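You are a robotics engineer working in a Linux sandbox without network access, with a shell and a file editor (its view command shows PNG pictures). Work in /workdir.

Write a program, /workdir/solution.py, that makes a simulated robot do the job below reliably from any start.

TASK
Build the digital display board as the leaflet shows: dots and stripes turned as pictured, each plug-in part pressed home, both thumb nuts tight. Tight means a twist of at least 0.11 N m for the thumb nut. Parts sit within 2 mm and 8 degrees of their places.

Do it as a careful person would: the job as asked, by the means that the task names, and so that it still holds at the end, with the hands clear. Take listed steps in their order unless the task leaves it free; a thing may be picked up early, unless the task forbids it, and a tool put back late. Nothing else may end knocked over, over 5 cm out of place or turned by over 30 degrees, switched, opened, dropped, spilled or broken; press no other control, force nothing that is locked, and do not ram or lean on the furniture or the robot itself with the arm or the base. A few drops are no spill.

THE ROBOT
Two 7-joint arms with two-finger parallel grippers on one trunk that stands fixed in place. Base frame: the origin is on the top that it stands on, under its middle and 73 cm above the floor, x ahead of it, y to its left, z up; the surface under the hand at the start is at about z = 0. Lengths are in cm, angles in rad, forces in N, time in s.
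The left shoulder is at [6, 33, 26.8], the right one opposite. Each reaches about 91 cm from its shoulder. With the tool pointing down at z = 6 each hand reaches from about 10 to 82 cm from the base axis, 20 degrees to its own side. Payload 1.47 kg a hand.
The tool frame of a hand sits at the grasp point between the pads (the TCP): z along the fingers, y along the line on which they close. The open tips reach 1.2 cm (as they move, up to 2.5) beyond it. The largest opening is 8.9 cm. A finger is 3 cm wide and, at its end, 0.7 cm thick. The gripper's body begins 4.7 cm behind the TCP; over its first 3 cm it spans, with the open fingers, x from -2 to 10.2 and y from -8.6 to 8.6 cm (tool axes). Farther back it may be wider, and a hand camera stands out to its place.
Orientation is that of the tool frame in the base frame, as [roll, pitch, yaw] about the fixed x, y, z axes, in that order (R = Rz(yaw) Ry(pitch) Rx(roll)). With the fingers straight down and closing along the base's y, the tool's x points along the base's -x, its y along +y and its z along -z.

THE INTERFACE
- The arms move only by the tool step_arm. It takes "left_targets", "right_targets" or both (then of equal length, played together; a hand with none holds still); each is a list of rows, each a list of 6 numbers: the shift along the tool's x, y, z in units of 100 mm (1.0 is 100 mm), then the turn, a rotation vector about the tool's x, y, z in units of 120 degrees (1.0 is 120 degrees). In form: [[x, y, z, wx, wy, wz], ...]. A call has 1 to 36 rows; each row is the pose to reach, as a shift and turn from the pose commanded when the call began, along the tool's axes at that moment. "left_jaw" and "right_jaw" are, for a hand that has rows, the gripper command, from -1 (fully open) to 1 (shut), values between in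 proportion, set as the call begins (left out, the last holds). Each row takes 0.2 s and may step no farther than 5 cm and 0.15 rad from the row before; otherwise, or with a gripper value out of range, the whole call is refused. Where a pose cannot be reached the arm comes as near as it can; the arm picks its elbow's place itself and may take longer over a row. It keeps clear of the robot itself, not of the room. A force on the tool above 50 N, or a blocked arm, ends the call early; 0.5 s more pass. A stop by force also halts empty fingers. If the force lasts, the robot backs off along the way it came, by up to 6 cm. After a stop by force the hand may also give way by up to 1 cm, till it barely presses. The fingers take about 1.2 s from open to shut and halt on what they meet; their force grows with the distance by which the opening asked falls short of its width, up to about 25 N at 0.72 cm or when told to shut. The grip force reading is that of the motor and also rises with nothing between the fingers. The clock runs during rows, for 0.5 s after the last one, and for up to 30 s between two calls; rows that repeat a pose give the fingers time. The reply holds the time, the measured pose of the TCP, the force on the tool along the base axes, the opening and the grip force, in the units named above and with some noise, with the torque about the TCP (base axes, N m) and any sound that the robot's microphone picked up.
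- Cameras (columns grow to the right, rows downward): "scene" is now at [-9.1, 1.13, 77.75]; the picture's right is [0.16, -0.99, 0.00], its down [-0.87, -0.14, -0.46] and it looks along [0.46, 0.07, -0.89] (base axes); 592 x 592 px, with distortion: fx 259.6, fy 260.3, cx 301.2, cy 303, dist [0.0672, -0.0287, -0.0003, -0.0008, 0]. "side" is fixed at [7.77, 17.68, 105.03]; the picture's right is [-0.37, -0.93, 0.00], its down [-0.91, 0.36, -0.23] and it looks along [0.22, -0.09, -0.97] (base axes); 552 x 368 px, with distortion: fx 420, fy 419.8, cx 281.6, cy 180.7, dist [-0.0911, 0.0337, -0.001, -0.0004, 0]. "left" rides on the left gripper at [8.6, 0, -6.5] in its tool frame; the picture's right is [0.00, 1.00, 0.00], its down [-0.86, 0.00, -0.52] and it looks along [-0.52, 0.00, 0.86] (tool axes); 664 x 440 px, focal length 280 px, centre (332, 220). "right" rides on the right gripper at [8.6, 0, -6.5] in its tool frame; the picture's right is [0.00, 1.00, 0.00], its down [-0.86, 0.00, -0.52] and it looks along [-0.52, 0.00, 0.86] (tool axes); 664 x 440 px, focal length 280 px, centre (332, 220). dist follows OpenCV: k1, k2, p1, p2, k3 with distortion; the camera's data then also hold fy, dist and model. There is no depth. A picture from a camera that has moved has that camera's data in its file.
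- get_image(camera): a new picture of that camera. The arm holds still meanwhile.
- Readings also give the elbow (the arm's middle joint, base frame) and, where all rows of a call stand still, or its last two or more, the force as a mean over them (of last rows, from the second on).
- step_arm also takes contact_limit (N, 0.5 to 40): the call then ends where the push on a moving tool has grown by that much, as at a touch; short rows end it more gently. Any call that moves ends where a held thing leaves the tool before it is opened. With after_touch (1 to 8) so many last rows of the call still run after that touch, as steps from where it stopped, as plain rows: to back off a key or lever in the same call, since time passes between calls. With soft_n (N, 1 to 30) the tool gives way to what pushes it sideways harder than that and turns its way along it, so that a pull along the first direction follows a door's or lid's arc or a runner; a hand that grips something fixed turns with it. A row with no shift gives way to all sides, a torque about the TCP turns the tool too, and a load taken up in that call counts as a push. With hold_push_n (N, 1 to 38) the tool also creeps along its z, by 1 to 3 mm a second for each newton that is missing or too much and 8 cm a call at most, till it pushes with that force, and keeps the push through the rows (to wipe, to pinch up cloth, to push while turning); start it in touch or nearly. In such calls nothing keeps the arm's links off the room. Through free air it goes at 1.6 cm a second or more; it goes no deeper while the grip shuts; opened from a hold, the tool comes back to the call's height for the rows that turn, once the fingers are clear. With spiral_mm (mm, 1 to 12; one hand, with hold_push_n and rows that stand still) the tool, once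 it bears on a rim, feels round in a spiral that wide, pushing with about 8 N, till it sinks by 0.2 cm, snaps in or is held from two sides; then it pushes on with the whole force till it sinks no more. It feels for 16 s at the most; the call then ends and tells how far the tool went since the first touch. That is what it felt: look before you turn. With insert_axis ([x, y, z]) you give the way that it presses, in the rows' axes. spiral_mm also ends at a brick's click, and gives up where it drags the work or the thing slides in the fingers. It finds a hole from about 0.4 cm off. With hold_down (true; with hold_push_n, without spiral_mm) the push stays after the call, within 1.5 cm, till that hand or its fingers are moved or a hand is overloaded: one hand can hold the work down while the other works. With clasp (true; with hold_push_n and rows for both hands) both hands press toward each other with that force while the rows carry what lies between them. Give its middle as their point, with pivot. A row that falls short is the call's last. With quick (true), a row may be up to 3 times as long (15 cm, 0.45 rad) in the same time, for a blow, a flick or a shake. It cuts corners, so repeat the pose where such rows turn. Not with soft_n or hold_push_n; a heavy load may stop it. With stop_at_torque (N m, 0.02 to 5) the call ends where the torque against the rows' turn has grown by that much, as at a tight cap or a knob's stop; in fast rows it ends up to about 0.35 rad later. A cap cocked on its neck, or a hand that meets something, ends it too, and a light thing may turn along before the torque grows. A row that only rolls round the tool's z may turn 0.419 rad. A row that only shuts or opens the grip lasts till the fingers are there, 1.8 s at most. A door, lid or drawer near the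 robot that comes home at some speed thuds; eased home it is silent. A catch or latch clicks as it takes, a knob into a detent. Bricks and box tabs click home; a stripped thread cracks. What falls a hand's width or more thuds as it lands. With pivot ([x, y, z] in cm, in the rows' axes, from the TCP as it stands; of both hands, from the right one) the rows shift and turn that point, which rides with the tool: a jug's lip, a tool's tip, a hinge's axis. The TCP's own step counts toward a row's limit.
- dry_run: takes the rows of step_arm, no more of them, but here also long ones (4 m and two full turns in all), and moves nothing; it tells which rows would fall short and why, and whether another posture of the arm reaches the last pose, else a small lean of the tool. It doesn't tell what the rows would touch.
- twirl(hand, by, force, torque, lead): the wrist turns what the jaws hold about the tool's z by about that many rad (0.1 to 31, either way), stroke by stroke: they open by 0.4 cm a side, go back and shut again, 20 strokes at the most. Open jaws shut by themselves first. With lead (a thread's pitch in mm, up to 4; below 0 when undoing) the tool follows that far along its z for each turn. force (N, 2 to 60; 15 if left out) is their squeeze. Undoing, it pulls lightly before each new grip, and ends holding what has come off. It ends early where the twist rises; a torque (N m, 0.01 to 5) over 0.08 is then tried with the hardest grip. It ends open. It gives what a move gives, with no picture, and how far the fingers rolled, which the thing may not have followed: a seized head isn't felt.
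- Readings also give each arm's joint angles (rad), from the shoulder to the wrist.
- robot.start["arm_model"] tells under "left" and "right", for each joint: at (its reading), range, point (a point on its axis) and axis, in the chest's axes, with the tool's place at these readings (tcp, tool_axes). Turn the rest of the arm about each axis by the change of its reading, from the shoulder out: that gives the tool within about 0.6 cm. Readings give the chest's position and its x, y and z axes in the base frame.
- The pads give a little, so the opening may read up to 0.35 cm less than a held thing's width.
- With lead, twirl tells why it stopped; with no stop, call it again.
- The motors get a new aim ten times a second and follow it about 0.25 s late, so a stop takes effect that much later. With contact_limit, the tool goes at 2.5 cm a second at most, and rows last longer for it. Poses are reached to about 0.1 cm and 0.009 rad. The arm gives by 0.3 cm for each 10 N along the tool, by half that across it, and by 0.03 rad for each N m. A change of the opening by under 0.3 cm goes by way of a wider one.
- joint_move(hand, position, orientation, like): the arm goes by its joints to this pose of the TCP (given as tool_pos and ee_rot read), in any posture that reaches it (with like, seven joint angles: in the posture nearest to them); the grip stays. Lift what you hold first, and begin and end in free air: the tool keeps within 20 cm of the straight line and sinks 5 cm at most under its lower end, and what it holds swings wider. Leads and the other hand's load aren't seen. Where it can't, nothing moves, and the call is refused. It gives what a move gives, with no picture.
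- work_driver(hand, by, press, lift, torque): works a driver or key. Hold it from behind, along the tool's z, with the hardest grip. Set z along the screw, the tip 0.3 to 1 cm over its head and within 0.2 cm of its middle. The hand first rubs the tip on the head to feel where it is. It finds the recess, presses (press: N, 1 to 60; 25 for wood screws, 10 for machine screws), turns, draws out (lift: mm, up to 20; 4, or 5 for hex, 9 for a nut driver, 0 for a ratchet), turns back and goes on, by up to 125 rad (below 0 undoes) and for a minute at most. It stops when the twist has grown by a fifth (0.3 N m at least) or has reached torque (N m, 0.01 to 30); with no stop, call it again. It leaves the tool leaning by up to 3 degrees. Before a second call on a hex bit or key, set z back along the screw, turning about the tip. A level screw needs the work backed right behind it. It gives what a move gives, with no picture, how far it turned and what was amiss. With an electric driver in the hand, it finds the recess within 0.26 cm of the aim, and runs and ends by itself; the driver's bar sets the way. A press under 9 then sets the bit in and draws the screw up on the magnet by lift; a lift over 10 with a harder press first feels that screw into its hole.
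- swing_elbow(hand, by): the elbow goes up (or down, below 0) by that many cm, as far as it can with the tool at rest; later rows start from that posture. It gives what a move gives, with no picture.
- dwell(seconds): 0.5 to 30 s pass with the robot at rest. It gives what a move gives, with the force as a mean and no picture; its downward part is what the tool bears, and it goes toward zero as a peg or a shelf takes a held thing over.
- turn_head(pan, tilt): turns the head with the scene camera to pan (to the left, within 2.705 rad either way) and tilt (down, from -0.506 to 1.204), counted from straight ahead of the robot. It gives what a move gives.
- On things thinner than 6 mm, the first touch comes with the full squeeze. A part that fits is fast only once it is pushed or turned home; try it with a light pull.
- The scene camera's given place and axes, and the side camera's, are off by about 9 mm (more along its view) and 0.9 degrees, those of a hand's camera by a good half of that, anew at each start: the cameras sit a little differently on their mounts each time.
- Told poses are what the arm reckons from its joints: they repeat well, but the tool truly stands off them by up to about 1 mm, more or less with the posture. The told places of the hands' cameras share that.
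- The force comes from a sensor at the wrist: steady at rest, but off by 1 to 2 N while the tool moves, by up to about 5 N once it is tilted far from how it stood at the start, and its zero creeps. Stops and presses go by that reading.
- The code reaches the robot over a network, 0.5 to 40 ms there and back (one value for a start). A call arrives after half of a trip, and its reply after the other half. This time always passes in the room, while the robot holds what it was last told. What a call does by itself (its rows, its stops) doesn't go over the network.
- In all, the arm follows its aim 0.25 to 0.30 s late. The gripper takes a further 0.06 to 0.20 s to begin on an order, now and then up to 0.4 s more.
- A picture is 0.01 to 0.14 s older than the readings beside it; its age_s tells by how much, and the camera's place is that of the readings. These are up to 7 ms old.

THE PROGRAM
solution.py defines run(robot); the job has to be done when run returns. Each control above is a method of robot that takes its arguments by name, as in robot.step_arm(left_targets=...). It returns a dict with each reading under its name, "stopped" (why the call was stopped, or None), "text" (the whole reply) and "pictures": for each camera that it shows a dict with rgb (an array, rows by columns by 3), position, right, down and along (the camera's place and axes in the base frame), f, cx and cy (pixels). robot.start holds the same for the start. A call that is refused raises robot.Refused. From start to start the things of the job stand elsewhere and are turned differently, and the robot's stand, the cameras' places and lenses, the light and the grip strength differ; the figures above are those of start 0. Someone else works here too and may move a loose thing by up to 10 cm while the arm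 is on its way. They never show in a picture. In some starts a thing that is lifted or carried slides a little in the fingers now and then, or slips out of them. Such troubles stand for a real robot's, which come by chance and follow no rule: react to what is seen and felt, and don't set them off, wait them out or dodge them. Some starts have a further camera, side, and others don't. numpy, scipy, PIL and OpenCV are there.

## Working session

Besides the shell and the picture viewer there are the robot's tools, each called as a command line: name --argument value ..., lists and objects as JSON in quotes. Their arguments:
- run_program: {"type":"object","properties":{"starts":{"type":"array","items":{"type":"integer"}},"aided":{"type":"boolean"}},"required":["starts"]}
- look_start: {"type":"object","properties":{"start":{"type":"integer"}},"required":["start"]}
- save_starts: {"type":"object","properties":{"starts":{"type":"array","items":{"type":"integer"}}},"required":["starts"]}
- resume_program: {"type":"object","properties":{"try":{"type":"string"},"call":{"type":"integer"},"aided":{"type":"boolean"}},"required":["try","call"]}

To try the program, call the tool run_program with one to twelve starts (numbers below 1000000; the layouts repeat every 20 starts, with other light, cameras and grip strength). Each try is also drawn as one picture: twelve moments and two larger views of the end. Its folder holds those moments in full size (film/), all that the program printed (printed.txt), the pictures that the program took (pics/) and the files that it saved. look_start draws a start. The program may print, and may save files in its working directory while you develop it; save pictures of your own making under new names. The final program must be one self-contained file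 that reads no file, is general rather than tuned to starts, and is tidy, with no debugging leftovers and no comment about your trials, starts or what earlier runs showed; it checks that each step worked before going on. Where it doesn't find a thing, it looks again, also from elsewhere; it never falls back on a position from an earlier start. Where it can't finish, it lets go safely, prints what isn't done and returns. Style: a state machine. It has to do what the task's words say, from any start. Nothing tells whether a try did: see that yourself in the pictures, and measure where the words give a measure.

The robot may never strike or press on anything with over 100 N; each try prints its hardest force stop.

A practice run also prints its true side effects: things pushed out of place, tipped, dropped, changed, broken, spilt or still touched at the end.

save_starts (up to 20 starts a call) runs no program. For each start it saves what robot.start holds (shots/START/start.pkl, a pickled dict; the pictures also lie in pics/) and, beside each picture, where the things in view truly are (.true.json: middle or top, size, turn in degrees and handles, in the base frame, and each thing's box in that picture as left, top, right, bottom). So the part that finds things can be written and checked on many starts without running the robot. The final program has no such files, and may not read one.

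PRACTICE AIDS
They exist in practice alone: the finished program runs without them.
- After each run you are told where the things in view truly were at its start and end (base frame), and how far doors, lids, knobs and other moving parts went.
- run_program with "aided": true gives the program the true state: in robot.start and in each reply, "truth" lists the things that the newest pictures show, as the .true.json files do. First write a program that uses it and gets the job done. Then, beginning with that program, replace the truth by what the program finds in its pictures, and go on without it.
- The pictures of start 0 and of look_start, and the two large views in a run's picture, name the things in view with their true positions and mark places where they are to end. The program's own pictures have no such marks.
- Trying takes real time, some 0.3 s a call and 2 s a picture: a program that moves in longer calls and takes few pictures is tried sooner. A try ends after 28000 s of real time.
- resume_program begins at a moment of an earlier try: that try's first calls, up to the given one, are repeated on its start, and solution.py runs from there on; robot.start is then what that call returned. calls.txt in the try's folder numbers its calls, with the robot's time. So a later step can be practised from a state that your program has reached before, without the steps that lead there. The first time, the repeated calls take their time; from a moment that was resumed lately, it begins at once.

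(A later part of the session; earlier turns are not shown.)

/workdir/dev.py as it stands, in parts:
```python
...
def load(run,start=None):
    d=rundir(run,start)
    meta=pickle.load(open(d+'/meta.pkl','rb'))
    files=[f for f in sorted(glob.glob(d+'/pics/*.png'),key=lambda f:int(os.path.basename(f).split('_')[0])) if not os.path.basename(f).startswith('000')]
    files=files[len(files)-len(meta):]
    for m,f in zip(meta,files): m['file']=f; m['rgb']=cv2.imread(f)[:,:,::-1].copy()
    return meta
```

```bash
cd /workdir; cat src/a_geom.py src/b_kin.py src/c_solid.py src/d_models.py
```

```text
import re
from contextlib import suppress
from dataclasses import dataclass, replace
from enum import Enum, auto
from itertools import product

import cv2
import numpy as np
from scipy.spatial import ConvexHull
from scipy.spatial.distance import cdist
from scipy.spatial.transform import Rotation

# ----------------------------------------------------------------------------
# Geometry. Lengths are in cm, poses are 4 x 4 matrices in the base frame.
# ----------------------------------------------------------------------------

X, Y, Z = np.eye(3)


def unit(v):
    v = np.asarray(v, float)
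    return v / np.maximum(np.linalg.norm(v, axis=-1, keepdims=True), 1e-12)


def rot(axis, degrees):
    return Rotation.from_rotvec(np.radians(degrees) * unit(axis)).as_matrix()


def pose(p=(0, 0, 0), R=None):
    T = np.eye(4)
    T[:3, 3] = p
    if R is not None:
        T[:3, :3] = R
    return T


def inv(T):
    return pose(-T[:3, :3].T @ T[:3, 3], T[:3, :3].T)


def apply(T, points):
    return np.asarray(points, float) @ T[:3, :3].T + T[:3, 3]


def shifted(T, by):
    return pose(T[:3, 3] + by, T[:3, :3])


def twist(v):
    """The pose of a shift v[:3] and a rotation vector v[3:]."""
    return pose(v[:3], cv2.Rodrigues(np.array(v[3:6], float))[0])


def rotvec(R):
    return Rotation.from_matrix(R).as_rotvec()


def angle_between(a, b):
    return float(np.degrees(np.arccos(np.clip(unit(a) @ unit(b), -1, 1))))


def heading(v):
    return float(np.degrees(np.arctan2(v[1], v[0])))


def wrap(degrees, period=360):
    return (degrees + period / 2) % period - period / 2


def downward(side, lean=0.0):
    """Tool axes with the camera toward the heading `side`, raised by `lean` degrees."""
    return rot(Z, side) @ rot(Y, -lean) @ np.diag([1.0, -1.0, -1.0])

# ----------------------------------------------------------------------------
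# Arm kinematics
# ----------------------------------------------------------------------------


class Chain:
    """One arm's joints, from the model that the robot tells."""

    def __init__(self, model, chest):
        self.at = np.array(model["at"])
        self.low, self.high = np.array(model["range"]).T
        self.points = np.array(model["point"]) + chest
        self.axes = unit(model["axis"])
        self.tool = pose(np.array(model["tcp"]) + chest, Rotation.from_matrix(np.array(model["tool_axes"]).T).as_matrix())
        self.shoulder = self.points[0]
        self.sense = np.sign(self.axes[0, 2])
        self.balls = self._balls()

    def _balls(self):
        """Spheres round the links: (joint that carries it, centre at the model's readings, radius)."""
        upright = self.frames(np.zeros((1, 7)))[0]
        outline = [(1, 0, 0, 6, 6), (1, 0, 9, 4, 6), (2, 0, 18, 0, 6), (2, 5.2, 29.3, 3, 6), (3, 5.2, 29.3, 6.5, 5),
                   (3, -2.5, 31, 5, 5), (3, -2.5, 39, 2, 5), (4, -2.5, 47, 0, 5), (4, -2.5, 55, 3, 5),
                   (4, -2.5, 63.5, 4, 5), (5, -10, 63.5, 0, 5), (5, -10, 70, 0, 4.5)]
        return [(j, apply(inv(upright[j]), self.shoulder + [x, s * y, z]), r)
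                for j, x, z, y, r in outline for s in ((1, -1) if y else (1,))]

    def frames(self, q):
        """For postures q (n x 7), how each link has moved from the model's readings."""
        out = np.empty((len(q), 7, 4, 4))
        T = np.eye(4)
        for j in range(7):
            K = np.cross(np.eye(3), self.axes[j])
            a = (q[:, j] - self.at[j])[:, None, None]
            step = np.tile(np.eye(4), (len(q), 1, 1))
            step[:, :3, :3] += np.sin(a) * K + (1 - np.cos(a)) * (K @ K)
            step[:, :3, 3] = self.points[j] - step[:, :3, :3] @ self.points[j]
            out[:, j] = T = T @ step
        return out

    def tool_at(self, q):
        return self.frames(np.atleast_2d(q))[:, 6] @ self.tool

    def spheres(self, q):
        """Centres (n x k x 3) and radii (k) of the spheres round the links."""
        F = self.frames(np.atleast_2d(q))
        centres = np.stack([F[:, j, :3, :3] @ c + F[:, j, :3, 3] for j, c, _ in self.balls], 1)
        return centres, np.array([r for _, _, r in self.balls])

    def _jacobians(self, F):
        axes = np.einsum("njab,jb->nja", F[:, :, :3, :3], self.axes)
        points = np.einsum("njab,jb->nja", F[:, :, :3, :3], self.points) + F[:, :, :3, 3]
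        return np.concatenate([np.cross(axes, (F[:, 6] @ self.tool)[:, None, :3, 3] - points) / 30, axes], 2)

    def agility(self, q):
        """How freely the tool can move from each posture: 0 at a singular one, about 0.4 at best."""
        J = self._jacobians(self.frames(np.atleast_2d(q)))
        return np.sqrt(np.abs(np.linalg.eigvalsh(J.transpose(0, 2, 1) @ J)[:, 0]))

    def solve(self, targets, q, rounds=25):
        """Postures near q (n x 7) that reach the targets (n x 4 x 4), and which of them do."""
        q = np.array(q, float)
        for _ in range(rounds):
            F = self.frames(q)
            T = F[:, 6] @ self.tool
            error = np.hstack([(targets[:, :3, 3] - T[:, :3, 3]) / 30,
                               rotvec(targets[:, :3, :3] @ T[:, :3, :3].transpose(0, 2, 1))])
            size = np.linalg.norm(error, axis=1)
            if size.max() < 3e-4:
                break
            J = self._jacobians(F)
            gain = np.linalg.solve(J.transpose(0, 2, 1) @ J + 1e-3 * np.eye(6), error[..., None])
            step = (J @ gain)[..., 0]
            q += step / np.maximum(1, np.abs(step).max(1, keepdims=True) / 0.5)
            q[:, :6] = np.clip(q[:, :6], self.low[:6], self.high[:6])
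        q[:, 6] = wrap(q[:, 6], 2 * np.pi)
        return q, (size < 2e-3) & (self.slack(q) >= 0)

    def slack(self, q):
        """How far the postures are from the nearest joint limit."""
        return np.minimum(q - self.low, self.high - q).min(-1)

    def postures(self, target):
        """Postures that reach the target with the elbow swung to different sides."""
        flange = apply(target, [0, 0, -15]) - self.shoulder
        toward = np.arctan2(flange[1], flange[0])
        bend = np.interp(np.hypot(*flange[:2]), [20, 70], [-0.5, 0.8])
        seeds = [[self.sense * (toward - swing), bend, self.sense * swing, 2.6 - bend, 0, 0.6, 0]
                 for swing in (0, 0.4, -0.4, 0.8, -0.8, 1.3, -1.3)]
        seeds += [[self.sense * toward, bend, 0, 2.6 - bend, roll, 0.3, 0] for roll in (1.2, -1.2, 2.4, -2.4)]
        seeds = np.array(seeds)
        spin = (self.tool_at(seeds)[:, :3, :3].transpose(0, 2, 1) @ target[:3, :3])
        seeds[:, 6] = self.sense * np.arctan2(spin[:, 1, 0] - spin[:, 0, 1], spin[:, 0, 0] + spin[:, 1, 1])
        q, good = self.solve(np.tile(target, (len(seeds), 1, 1)), seeds)
        return q[good]

# ----------------------------------------------------------------------------
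# Shapes: convex solids with painted faces
# ----------------------------------------------------------------------------


@dataclass
class Solid:
    corners: np.ndarray
    faces: list
    paints: list
    flat: bool = False
    thin: bool = False

    def __post_init__(self):
        loops = [self.corners[f] for f in self.faces]
        self.normals = unit([np.cross(p, np.roll(p, -1, 0)).sum(0) for p in loops])
        self.offsets = np.array([n @ p[0] for n, p in zip(self.normals, loops)])

    def moved(self, T):
        return Solid(apply(T, self.corners), self.faces, self.paints, self.flat, self.thin)


def prism(outline, z0, z1, paint, top=None, bottom=None, **flags):
    """A convex outline drawn up from z0 to z1; `paint` is one for all sides, or a list."""
    outline = np.array(outline, float)
    n = len(outline)
    if np.sum(outline[:, 0] * np.roll(outline[:, 1], -1) - outline[:, 1] * np.roll(outline[:, 0], -1)) < 0:
        outline = outline[::-1]
    sides = [paint] * n if isinstance(paint, str) else list(paint)
    corners = np.vstack([np.c_[outline, np.full(n, z0)], np.c_[outline, np.full(n, z1)]])
    faces = [[i, (i + 1) % n, (i + 1) % n + n, i + n] for i in range(n)] + [list(range(n, 2 * n)), list(range(n))[::-1]]
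    return Solid(corners, faces, sides + [top or sides[0], bottom or sides[0]], **flags)


def oblong(x, y, length, width):
    return [(x + i * length / 2, y + j * width / 2) for i, j in ((-1, -1), (1, -1), (1, 1), (-1, 1))]


def circle(x, y, radius, n=24):
    a = (np.arange(n) + 0.5) * 2 * np.pi / n
    return np.c_[x + radius * np.cos(a), y + radius * np.sin(a)]


def mark(outline, z, paint):
    """Print on an upward face at the height z."""
    return prism(outline, z - 0.001, z + 0.008, paint, flat=True)


class Shape:
    """Solids with sample points along their edges and over their faces."""

    def __init__(self, solids, step=0.1):
        self.solids = solids
        bodies = [s for s in solids if not s.flat]
        self.corners = np.vstack([s.corners for s in bodies])
        self.centre = (self.corners.min(0) + self.corners.max(0)) / 2
        self.radius = np.linalg.norm(self.corners - self.centre, axis=1).max()
        self.step = step
        self.plane_normals = np.vstack([s.normals for s in bodies])
        self.plane_offsets = np.concatenate([s.offsets for s in bodies])
        self.first_plane = np.cumsum([0] + [len(s.faces) for s in bodies[:-1]])
        self._edges = None
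        self._skins = {}

    def distance(self, points):
        """A lower bound of the distance from points to the shape; below 0 inside it."""
        gaps = points @ self.plane_normals.T - self.plane_offsets
        return np.maximum.reduceat(gaps, self.first_plane, axis=-1).min(-1)

    def hides(self, points, eye, grow=-0.005):
        """Which of the points the shape hides from the eye."""
        gaps = (points @ self.plane_normals.T - self.plane_offsets - grow).astype(np.float32)
        rate = (self.plane_normals @ eye - self.plane_offsets - grow).astype(np.float32) - gaps
        rate[np.abs(rate) < 1e-6] = 1e-6
        t = -gaps / rate
        enter = np.maximum.reduceat(np.where(rate < 0, t, 0), self.first_plane, axis=1)
        leave = np.minimum.reduceat(np.where(rate > 0, t, 1), self.first_plane, axis=1)
        return (np.maximum(enter, 0) < leave).any(1)

    def in_drawing_order(self, eye):
        """The solids from the bottom up, and of those on one level the far ones first."""
        return sorted(self.solids, key=lambda s: (s.flat, round(s.corners[:, 2].min(), 1), -np.linalg.norm(s.corners.mean(0) - eye)))

    @property
    def edges(self):
        """Points on the edges, with the step to the next, the normals and paints of the two faces, and which are print."""
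        if self._edges is None:
            rows, paints, printed = [], [], []
            for s in self.solids:
                if s.thin:
                    continue
                owner = {(f[i - 1], f[i]): k for k, f in enumerate(s.faces) for i in range(len(f))}
                for (i, j), a in owner.items():
                    b, along = owner[j, i], s.corners[j] - s.corners[i]
                    length = np.linalg.norm(along)
                    if i < j and length > 0.015:
                        n = max(1, round(length / self.step))
                        for t in (np.arange(n) + 0.5) / n:
                            rows.append([s.corners[i] + t * along, along / n, s.normals[a], s.normals[b]])
                            paints.append([PAINTS.index(s.paints[a]), PAINTS.index(s.paints[b])])
                            printed.append(s.flat)
            self._edges = *np.array(rows).transpose(1, 0, 2), np.array(paints), np.array(printed)
        return self._edges

    def skin(self, step):
        """Points over the outer faces, with their normals scaled by the area that they stand for, and their paints."""
        if step not in self._skins:
            points, areas, paints = [], [], []
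            marks = [s for s in self.solids if s.flat]
            for s in self.solids:
                for face, normal, paint in zip(s.faces, s.normals, s.paints):
                    if s.flat and face is not s.faces[-2]:
                        continue
                    p, area = scatter(s.corners[face], normal, step)
                    keep = self.distance(p + 0.02 * normal) > 0
                    for m in marks:
                        if m is not s:
                            keep &= ((p + 0.004 * normal) @ m.normals.T - m.offsets).max(1) > 0
                    points += list(p[keep])
                    areas += [normal * area] * keep.sum()
                    paints += [PAINTS.index(paint)] * keep.sum()
            self._skins[step] = np.array(points, np.float32), np.array(areas, np.float32), np.array(paints)
        return self._skins[step]


def scatter(loop, normal, step):
    """Points spread evenly over a convex face, and the area of each."""
    sides = np.roll(loop, -1, 0) - loop
    u = unit(sides[np.linalg.norm(sides, axis=1).argmax()])
    axes = np.array([u, np.cross(normal, u)])
    flat = (loop - loop[0]) @ axes.T
    low, span = flat.min(0), np.ptp(flat, axis=0)
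    n = np.maximum(1, np.round(span / step)).astype(int)
    grid = low + (np.argwhere(np.ones(n)) + 0.5) * span / n
    points = loop[0] + grid @ axes
    inward = np.cross(normal, sides)
    points = points[(points @ inward.T >= np.sum(inward * loop, 1)).all(1)]
    return points, np.linalg.norm(np.cross(loop, np.roll(loop, -1, 0)).sum(0)) / 2 / max(len(points), 1)

# ----------------------------------------------------------------------------
# The kit, the fixtures and the hand
# ----------------------------------------------------------------------------

PIN = 0.55
PCB_TOP, SOCKET_TOP, TIGHT_NUT = 1.6, 2.2, 3.55
STUDS = {"left": -7.9, "right": 7.9}
FULL_OPENING = 8.89


@dataclass(eq=False)
class Kind:
    """A sort of part. Its frame stands at its foot; a round body has its axis along z."""

    name: str
    size: tuple
    solids: list
    pins: list = ()
    round: bool = False
    spins: int = 1
    flips: bool = False
    striped: bool = False
    dotted: bool = False  # its last solid is a dot that tells which way round it is

    def __post_init__(self):
        self.middle = np.array([0, 0, PIN * bool(self.pins) + self.size[2] / 2])
        self.half = np.array(self.size) / 2
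        self.body = Shape(self.solids)
        self.shape = Shape(self.solids + list(self.pins))
        flips = [np.eye(3), rot(X, 180)][:1 + self.flips]
        self.same = [self.turned(rot(Z, 360 * i / self.spins) @ R) for i in range(self.spins) for R in flips]
        self.rests, self.firmness = self._rests()

    def turned(self, R):
        return pose(self.middle) @ pose(R=R) @ pose(-self.middle)

    def _rests(self):
        """The poses in which the part lies on a level surface with its middle above the origin, and how firmly."""
        rests, firmness = [], []
        corners = self.shape.corners - self.middle
        for facet in ConvexHull(corners).equations:
            up, height = -facet[:3], -facet[3]
            R = Rotation.align_vectors([Z], [up])[0].as_matrix()
            feet = (corners[corners @ up < 0.02 - height] @ R[:2].T).astype(np.float32)
            margin = cv2.pointPolygonTest(cv2.convexHull(feet), (0, 0), True)
            if self.round and abs(up[2]) < 0.05:
                up, R, margin = Y, rot(X, 90), 0.3 * self.size[2]
            known = any(up @ (rest @ T)[2, :3] > 0.99 for rest in rests for T in self.same)
            if height < 2 and (margin > 0.145 * height or up[2] > 0.999) and not known:
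                rests.append(pose(height * Z, R) @ pose(-self.middle))
                firmness.append(margin / height)
        return rests, firmness


def block(length, width, height, paint, top=None, x=0, y=0, z=0, **flags):
    return prism(oblong(x, y, length, width), z, z + height, paint, top, **flags)


def disc(diameter, height, paint, top=None, bottom=None, x=0, y=0, z=0, n=24):
    return prism(circle(x, y, diameter / 2, n), z, z + height, paint, top, bottom)


def dot(x, y, diameter, z, paint):
    return mark(circle(x, y, diameter / 2, 12), z, paint)


def combs(length, apart):
    return [block(length, 0.08, PIN, "pins", y=y, thin=True) for y in (-apart / 2, apart / 2)]


def legs(span, count=2):
    return [block(0.1, 0.1, PIN, "wire", x=x) for x in np.linspace(-span / 2, span / 2, count)]


def digit():
    top = PIN + 0.85
    bars = [oblong(0.11 * y - 0.065, y, 1.0, 0.26) for y in (-1.19, 0, 1.19)]
    bars += [[(x + 0.11 * b + a, b) for a, b in oblong(0, y, 0.26, 0.95)] for x in (-0.63, 0.52) for y in (-0.6, 0.6)]
    marks = [mark(bar, top, "white") for bar in bars] + [dot(0.9, -1.24, 0.36, top, "red")]
    return Kind("digit", (2.5, 3.4, 0.85), [block(2.5, 3.4, 0.85, "grey", "face", z=PIN), *marks], combs(1.2, 2.54), dotted=True)


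def colon():
    marks = [dot(0, y, 0.38, PIN + 0.85, "white") for y in (-0.6, 0.6)]
    return Kind("colon", (1.0, 3.4, 0.85), [block(1.0, 3.4, 0.85, "grey", "black", z=PIN), *marks], combs(0.45, 2.54), spins=2)


def chip(name, length, width, spot, text, rows):
    marks = [mark(oblong(0.2, 0, text, 0.33), PIN + 0.45, "text"), dot(*spot, 0.3, PIN + 0.45, "white")]
    return Kind(name, (length, width, 0.45), [block(length, width, 0.45, "black", z=PIN), *marks], combs(length - 0.35, rows), dotted=True)


def capacitor(name, diameter, height, paint, apart):
    sleeve = ["stripe" if abs(i - 9) <= 1 else paint for i in range(20)]
    marks = [dot(0, 0, 0.8 * diameter, PIN + height, "lid"), mark(oblong(-0.45 * diameter, 0, 0.1 * diameter, 0.42 * diameter), PIN + height, "stripe")]
    return Kind(name, (diameter, diameter, height), [disc(diameter, height, sleeve, z=PIN, n=20), *marks], legs(apart), round=True, striped=True)


def ring(name, diameter, height, paint, top, hole, flips):
    mouth = dot(0, 0, hole, height, "hole")
    solids = [disc(diameter, height, paint, top, top), mouth, mouth.moved(pose(height * Z, rot(X, 180)))]
    return Kind(name, (diameter, diameter, height), solids, round=True, spins=24, flips=flips)


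def cap(paint):
    solids = [disc(1.28, 0.92, paint), dot(0, 0, 0.45, 0, "hole").moved(pose(R=rot(X, 180)))]
    return Kind(f"{paint} cap", (1.28, 1.28, 0.92), solids, round=True, spins=24)


def pane():
    outline = [(i * x, j * y) for i, j in ((1, 1), (-1, 1), (-1, -1), (1, -1)) for x, y in ((8.8, 1.85), (8.55, 2.1))[::i * j]]
    holes = [dot(x, 0, 0.48, 0.25, "hole") for x in (-7.9, 7.9)]
    return Kind("pane", (17.6, 4.2, 0.25), [prism(outline, 0, 0.25, "glass"), *holes], spins=2, flips=True)


KINDS = {kind.name: kind for kind in [
    digit(), colon(), pane(), cap("red"), cap("yellow"),
    chip("long chip", 3.55, 1.5, (-1.37, -0.51), 1.5, 1.2),
    chip("short chip", 2.0, 1.0, (-0.58, -0.29), 1.0, 0.76),
    capacitor("blue capacitor", 1.3, 2.15, "blue", 0.5),
    capacitor("brown capacitor", 1.0, 1.55, "brown", 0.35),
    Kind("relay", (1.9, 1.5, 1.45), [block(1.9, 1.5, 1.45, "orange", z=PIN)], combs(1.25, 1.0), spins=2),
    Kind("buzzer", (1.6, 1.6, 0.95), [disc(1.6, 0.95, "black", z=PIN), dot(0, 0, 0.26, PIN + 0.95, "pit")], legs(0.7, 3),
         round=True, spins=2),
    Kind("fuse", (0.62, 0.62, 3.2), [disc(0.62, 0.6, "metal", n=12), disc(0.58, 2.0, "white", z=0.6, n=12),
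                                     disc(0.62, 0.6, "metal", z=2.6, n=12)], round=True, spins=24, flips=True),
    Kind("cell", (2.0, 2.0, 0.32), [disc(2.0, 0.32, "metal", "mirror", "mirror")], round=True, spins=24, flips=True),
    ring("spacer", 1.1, 1.7, "nylon", "white", 0.5, flips=True),
    ring("nut", 1.8, 0.72, "knurl", "brass", 0.44, flips=False),  # its faces look alike, but only one takes the thread
]}


@dataclass(eq=False)
class Seat:
    """Where a part belongs in the board's frame: x runs to the right and y to the back."""

    label: str
    kind: Kind
    place: np.ndarray
    entry: float = PIN  # how far above its place the part first meets the board
    push: float = 14.0  # the force that sends it home, N
    snaps: bool = True
    screws: bool = False
    drop: float = 0.0  # how far above its place it may be let go


def lying(name, x, y, z, R):
    """The pose of a part on its side, from its middle."""
    return pose([x, y, z], R) @ pose(-KINDS[name].middle)


def seat(label, name, x, y, z=SOCKET_TOP - PIN, R=None, **how):
    return Seat(label, KINDS[name], pose([x, y, z]) if R is None else lying(name, x, y, z, R), **how)


SEATS = [
    *[seat(f"digit {i + 1}", "digit", x, 3.3) for i, x in enumerate((-5.1, -2.2, 2.2, 5.1))],
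    seat("colon", "colon", 0, 3.3),
    seat("long chip", "long chip", -5.2, -1.2), seat("short chip", "short chip", -0.4, -1.2),
    seat("brown capacitor", "brown capacitor", 6.8, -1.2), seat("blue capacitor", "blue capacitor", 3.4, -1.2),
    seat("buzzer", "buzzer", -3.4, -4.3), seat("relay", "relay", -6.8, -4.3),
    seat("fuse", "fuse", 0.1, -4.3, 2.4, rot(Y, 90) @ rot(Z, 90), entry=0.5),
    seat("cell", "cell", 3.5, -4.3, 2.6, rot(X, 90), entry=0.9, push=4, snaps=False, drop=0.5),
    *[seat(f"{paint} cap", f"{paint} cap", x, -4.3, 2.05, entry=0.45, push=17) for paint, x in (("red", 6.1), ("yellow", 8.3))],
    *[seat(f"{side} spacer", "spacer", x, 3.3, PCB_TOP, entry=2.95, push=4, snaps=False, drop=1.0) for side, x in STUDS.items()],
    seat("pane", "pane", 0, 3.3, 3.3, entry=1.25, push=4, snaps=False),
    *[seat(f"{side} nut", "nut", x, 3.3, 3.9, entry=0.65, push=4, snaps=False, screws=True) for side, x in STUDS.items()],
]

# Where the rack keeps parts, in its own frame.
HOMES = {"pane": pose([0, 4.2, 2]), "fuse": lying("fuse", 0.45, -4.8, 2, rot(Y, 90) @ rot(Z, 90)), "cell": lying("cell", 5.4, -4.8, 2, rot(X, 90))}


def socket(x, y, length, width, slot, apart, foot=PCB_TOP, paint="black"):
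    slots = [mark(oblong(x, y + dy, slot, 0.16), foot + 0.6, "pit") for dy in {-apart / 2, apart / 2}]
    return [block(length, width, 0.6, paint, x=x, y=y, z=foot), *slots]


def board_shape():
    solids = [block(23.35, 13.1, 0.5, "navy", y=0.15)]
    for i in (-1, 1):
        for j in (-1, 1):
            solids += [block(0.5, 1.7, 1.22, "navy", x=9.8 * i, y=0.15 + 5.7 * j, z=0.5),
                       block(1.2, 0.5, 1.22, "navy", x=8.95 * i, y=0.15 + 6.3 * j, z=0.5)]
        solids += [dot(10.8 * i, 0.15, 0.8, 0.5, "metal"), disc(0.36, 2.95, "metal", x=7.9 * i, y=3.3, z=PCB_TOP, n=8),
                   block(0.5, 0.9, 0.9, "metal", x=0.1 + i, y=-4.3, z=PCB_TOP, thin=True),
                   block(0.1, 0.6, 1.0, "metal", x=0.1 + 1.73 * i, y=-4.3, z=PCB_TOP, thin=True),
                   block(1.2, 1.2, 0.43, "black", x=7.2 + 1.1 * i, y=-4.3, z=PCB_TOP),
                   disc(0.4, 0.47, "metal", x=7.2 + 1.1 * i, y=-4.3, z=2.03, n=8)]
    solids += [block(19, 12, 0.16, "green", y=0.15, z=PCB_TOP - 0.16), block(2.6, 0.9, 0.9, "black", x=3.5, y=-4.3, z=PCB_TOP)]
    for row in [(x, 3.3, 2.3, 3.2, 1.32, 2.54) for x in (-5.1, -2.2, 2.2, 5.1)] + [
            (0, 3.3, 1.0, 3.2, 0.56, 2.54), (-5.2, -1.2, 3.8, 1.8, 3.35, 1.2), (-0.4, -1.2, 2.2, 1.3, 1.75, 0.76),
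            (3.4, -1.2, 1.3, 0.9, 0.65, 0), (6.8, -1.2, 1.1, 0.9, 0.49, 0), (-6.8, -4.3, 2.1, 1.7, 1.35, 1.0),
            (-3.4, -4.3, 1.5, 1.0, 0.9, 0)]:
        solids += socket(*row)
    return Shape(solids, 0.25)


def foam_shape():
    solids = [block(18, 13.6, 1.0, "pink")]
    for row in [(x, 4.0, 2.5, 3.4, 1.35, 2.54) for x in (-6.6, -2.2, 2.2, 6.6)] + [
            (-7.0, -2.6, 1.2, 3.4, 0.6, 2.54), (-2.0, -0.4, 4.0, 2.0, 3.4, 1.2), (2.8, -0.4, 1.5, 1.1, 0.7, 0),
            (6.8, -0.4, 1.3, 1.1, 0.55, 0), (-2.0, -4.4, 2.4, 1.5, 1.8, 0.76), (2.8, -4.4, 2.3, 1.9, 1.4, 1.0),
            (6.8, -4.4, 1.7, 1.2, 0.95, 0)]:
        solids += socket(*row, foot=1.0, paint="pink")
    return Shape(solids, 0.3)


def rack_shape():
    solids = [block(19, 13.6, 1.0, "pine"), block(2.9, 1.1, 0.8, "pine", x=5.4, y=-4.8, z=1)]
    for i in (-1, 1):
        solids += [block(0.75, 3.2, 1.0, "pine", x=5.5 * i, y=4.2, z=1), block(0.35, 1.25, 0.9, "pine", x=0.45 + i, y=-4.8, z=1),
                   disc(0.3, 0.8, "pine", x=-5.4 + 1.8 * i, y=-0.6, z=1, n=6)]
    return Shape(solids, 0.3)


BOARD, FOAM, RACK = board_shape(), foam_shape(), rack_shape()
LEAFLET = Shape([prism([(0, 0), (22, 0), (22, 34), (20, 34)], -21, 21, "print").moved(pose(R=rot(X, 90)))], 0.5)
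FULL_RACK = Shape(RACK.solids + [KINDS["pane"].solids[0].moved(HOMES["pane"])], 0.3)


# The camera mast and the columns of the arms.
POSTS = np.array([[0, 0, 0], [6, 33, 0], [6, -33, 0]])
STAND = Shape([disc(9.9, 5.5, "black", n=16), disc(7, 9, "black", n=12), block(20, 5.3, 2.6, "black", x=-2.7, z=8.1),
               disc(4, 75, "black", n=8).moved(pose([-0.5, 0, 10], rot(Y, -9))),
               *[disc(width, height, "paper", x=x, y=y, n=16) for x, y, _ in POSTS[1:] for width, height in ((9.6, 20), (12.8, 1.2))]], 0.3)


def room_shape(board, leaflets):
    """What the arms keep clear of, from the board's place and the poses that the leaflet may have."""
    walls = [block(400, 100, 280, "paper", y=board[1] + 61 + 50, z=-80), block(100, 400, 280, "paper", x=board[0] + 39 + 50, z=-80)]
    columns = [disc(14.8, 15.5, "paper", x=x, y=y, z=4.5, n=16) for x, y, _ in POSTS[1:]]  # the robot keeps this far from itself
    return Shape(walls + columns + STAND.solids + [solid.moved(T) for T in leaflets for solid in LEAFLET.solids])


# Spheres round the hand in the tool frame (x, y, z, radius); the last HAND_TIPS are the fingers.
HAND_BALLS = np.array([[0, 0, -13, 5], [0, 2.5, -8.5, 4], [0, -2.5, -8.5, 4], [0, 6, -5, 2.6], [0, -6, -5, 2.6],
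                       [8.9, 0, -6.8, 2.3], [6, 0, -10, 2.3], [0, 2.5, -2, 2.2], [0, -2.5, -2, 2.2], [0, 0, 0.8, 1.7]])
HAND_TIPS = 3


def fingertip(opening):
    """How far the fingers reach beyond the TCP."""
    return np.sqrt(5.5 ** 2 - (opening / 2 - 0.9) ** 2) - 3.03


def finger_ends(opening, inset=(0, 0, 0)):
    """The outer corners of the fingertips in the tool frame, or points that much inside them."""
    return np.array([(i, j, 1) for i in (-1, 1) for j in (-1, 1)]) * (np.array([1.6, opening / 2 + 0.7, fingertip(opening)]) - inset)


def finger_solids(opening):
    """The plate, the rib and the links of both fingers, in the tool frame."""
    y, z = 0.51 * opening - 0.014, fingertip(opening)

    def rib(half, outline):
        return prism(outline, -half, half, "black").moved(pose(R=np.array([Y, Z, X]).T))

    plate = [(-1.6, z - 4.1), (-1.6, z - 0.23), (-1.37, z), (1.37, z), (1.6, z - 0.23), (1.6, z - 4.1)]
    finger = [prism(plate, -y - 0.62, -y, "black").moved(pose(R=rot(X, 90))),
              rib(0.8, oblong(y + 0.96, z - 2.4, 0.69, 2.48)),
              rib(2.3, [(y + 0.1, z - 4.4), (y + 0.7, z - 3.9), (y + 1.5, z - 4.2), (y + 1.6, z - 5.0), (2.7, -7.5), (0.3, -7.5)]),
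              rib(1.1, [(y, z - 3.4), (y + 1.5, z - 3.4), (0.6 * y + 4.5, -5.5), (0.6 * y + 0.7, -5.5)])]
    return finger + [solid.moved(pose(R=rot(Z, 180))) for solid in finger]
```

```bash
cd /workdir; cat > exp/ends.py <<'E'
"""dev: crops of the board in the last close-ups of a run (works without logs)"""
import sys,glob,os,json,re,cv2,numpy as np
run=int(sys.argv[1]); starts=[int(x) for x in sys.argv[2:]]
def pics(s):
    d=f'/workdir/runs/{run:03d}_start{s}'
    return sorted(glob.glob(d+'/pics/*.png'),key=lambda f:int(os.path.basename(f).split('_')[0]))
BY={}
tiles=[]
for s in starts:
    fs=[f for f in pics(s) if f.endswith(('left.png','right.png'))][-9:]
    # board centre: from the layout's saved truth
    T=json.load(open(glob.glob(f'/workdir/shots/{s%20}/pics/*scene.true.json')[0])) if 0 else None
    best=None
    for f in fs:
        im=cv2.imread(f); hsv=cv2.cvtColor(im,cv2.COLOR_BGR2HSV)
        g=((hsv[...,0]>55)&(hsv[...,0]<90)&(hsv[...,1]>80)&(hsv[...,2]>30)).astype(np.uint8)
        g=cv2.morphologyEx(g,cv2.MORPH_CLOSE,np.ones((15,15)))
        n,l,st,c=cv2.connectedComponentsWithStats(g)
        if n<2: continue
        k=1+st[1:,4].argmax(); x,y,w,h,a=st[k]
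        sc=a*(0.5 if x<2 or y<2 or x+w>662 or y+h>438 else 1)*(1 if f in fs[-6:] else 0.01)
        if best is None or sc>best[0]: best=(sc,im,x,y,w,h,f)
    _,im,x,y,w,h,f=best; cx,cy=x+w/2,y+h/2; k=min(520/(w+30),330/(h+30))
    M=np.array([[k,0,260-k*cx],[0,k,165-k*cy]]); t=cv2.warpAffine(im,M,(520,330),flags=cv2.INTER_CUBIC)
    t=(255*(t/255)**0.75).astype(np.uint8); cv2.putText(t,f'{s} {os.path.basename(f)}',(4,16),0,.5,(0,255,255),1); tiles.append(t)
while len(tiles)%3: tiles.append(np.zeros_like(tiles[0]))
cv2.imwrite('/workdir/v/ends.png',np.vstack([np.hstack(tiles[i:i+3]) for i in range(0,len(tiles),3)]))
E
python3 exp/ends.py 49 600 601 602 603 604 605 606 607 608 609 610 611
```

```text
(no output)
```

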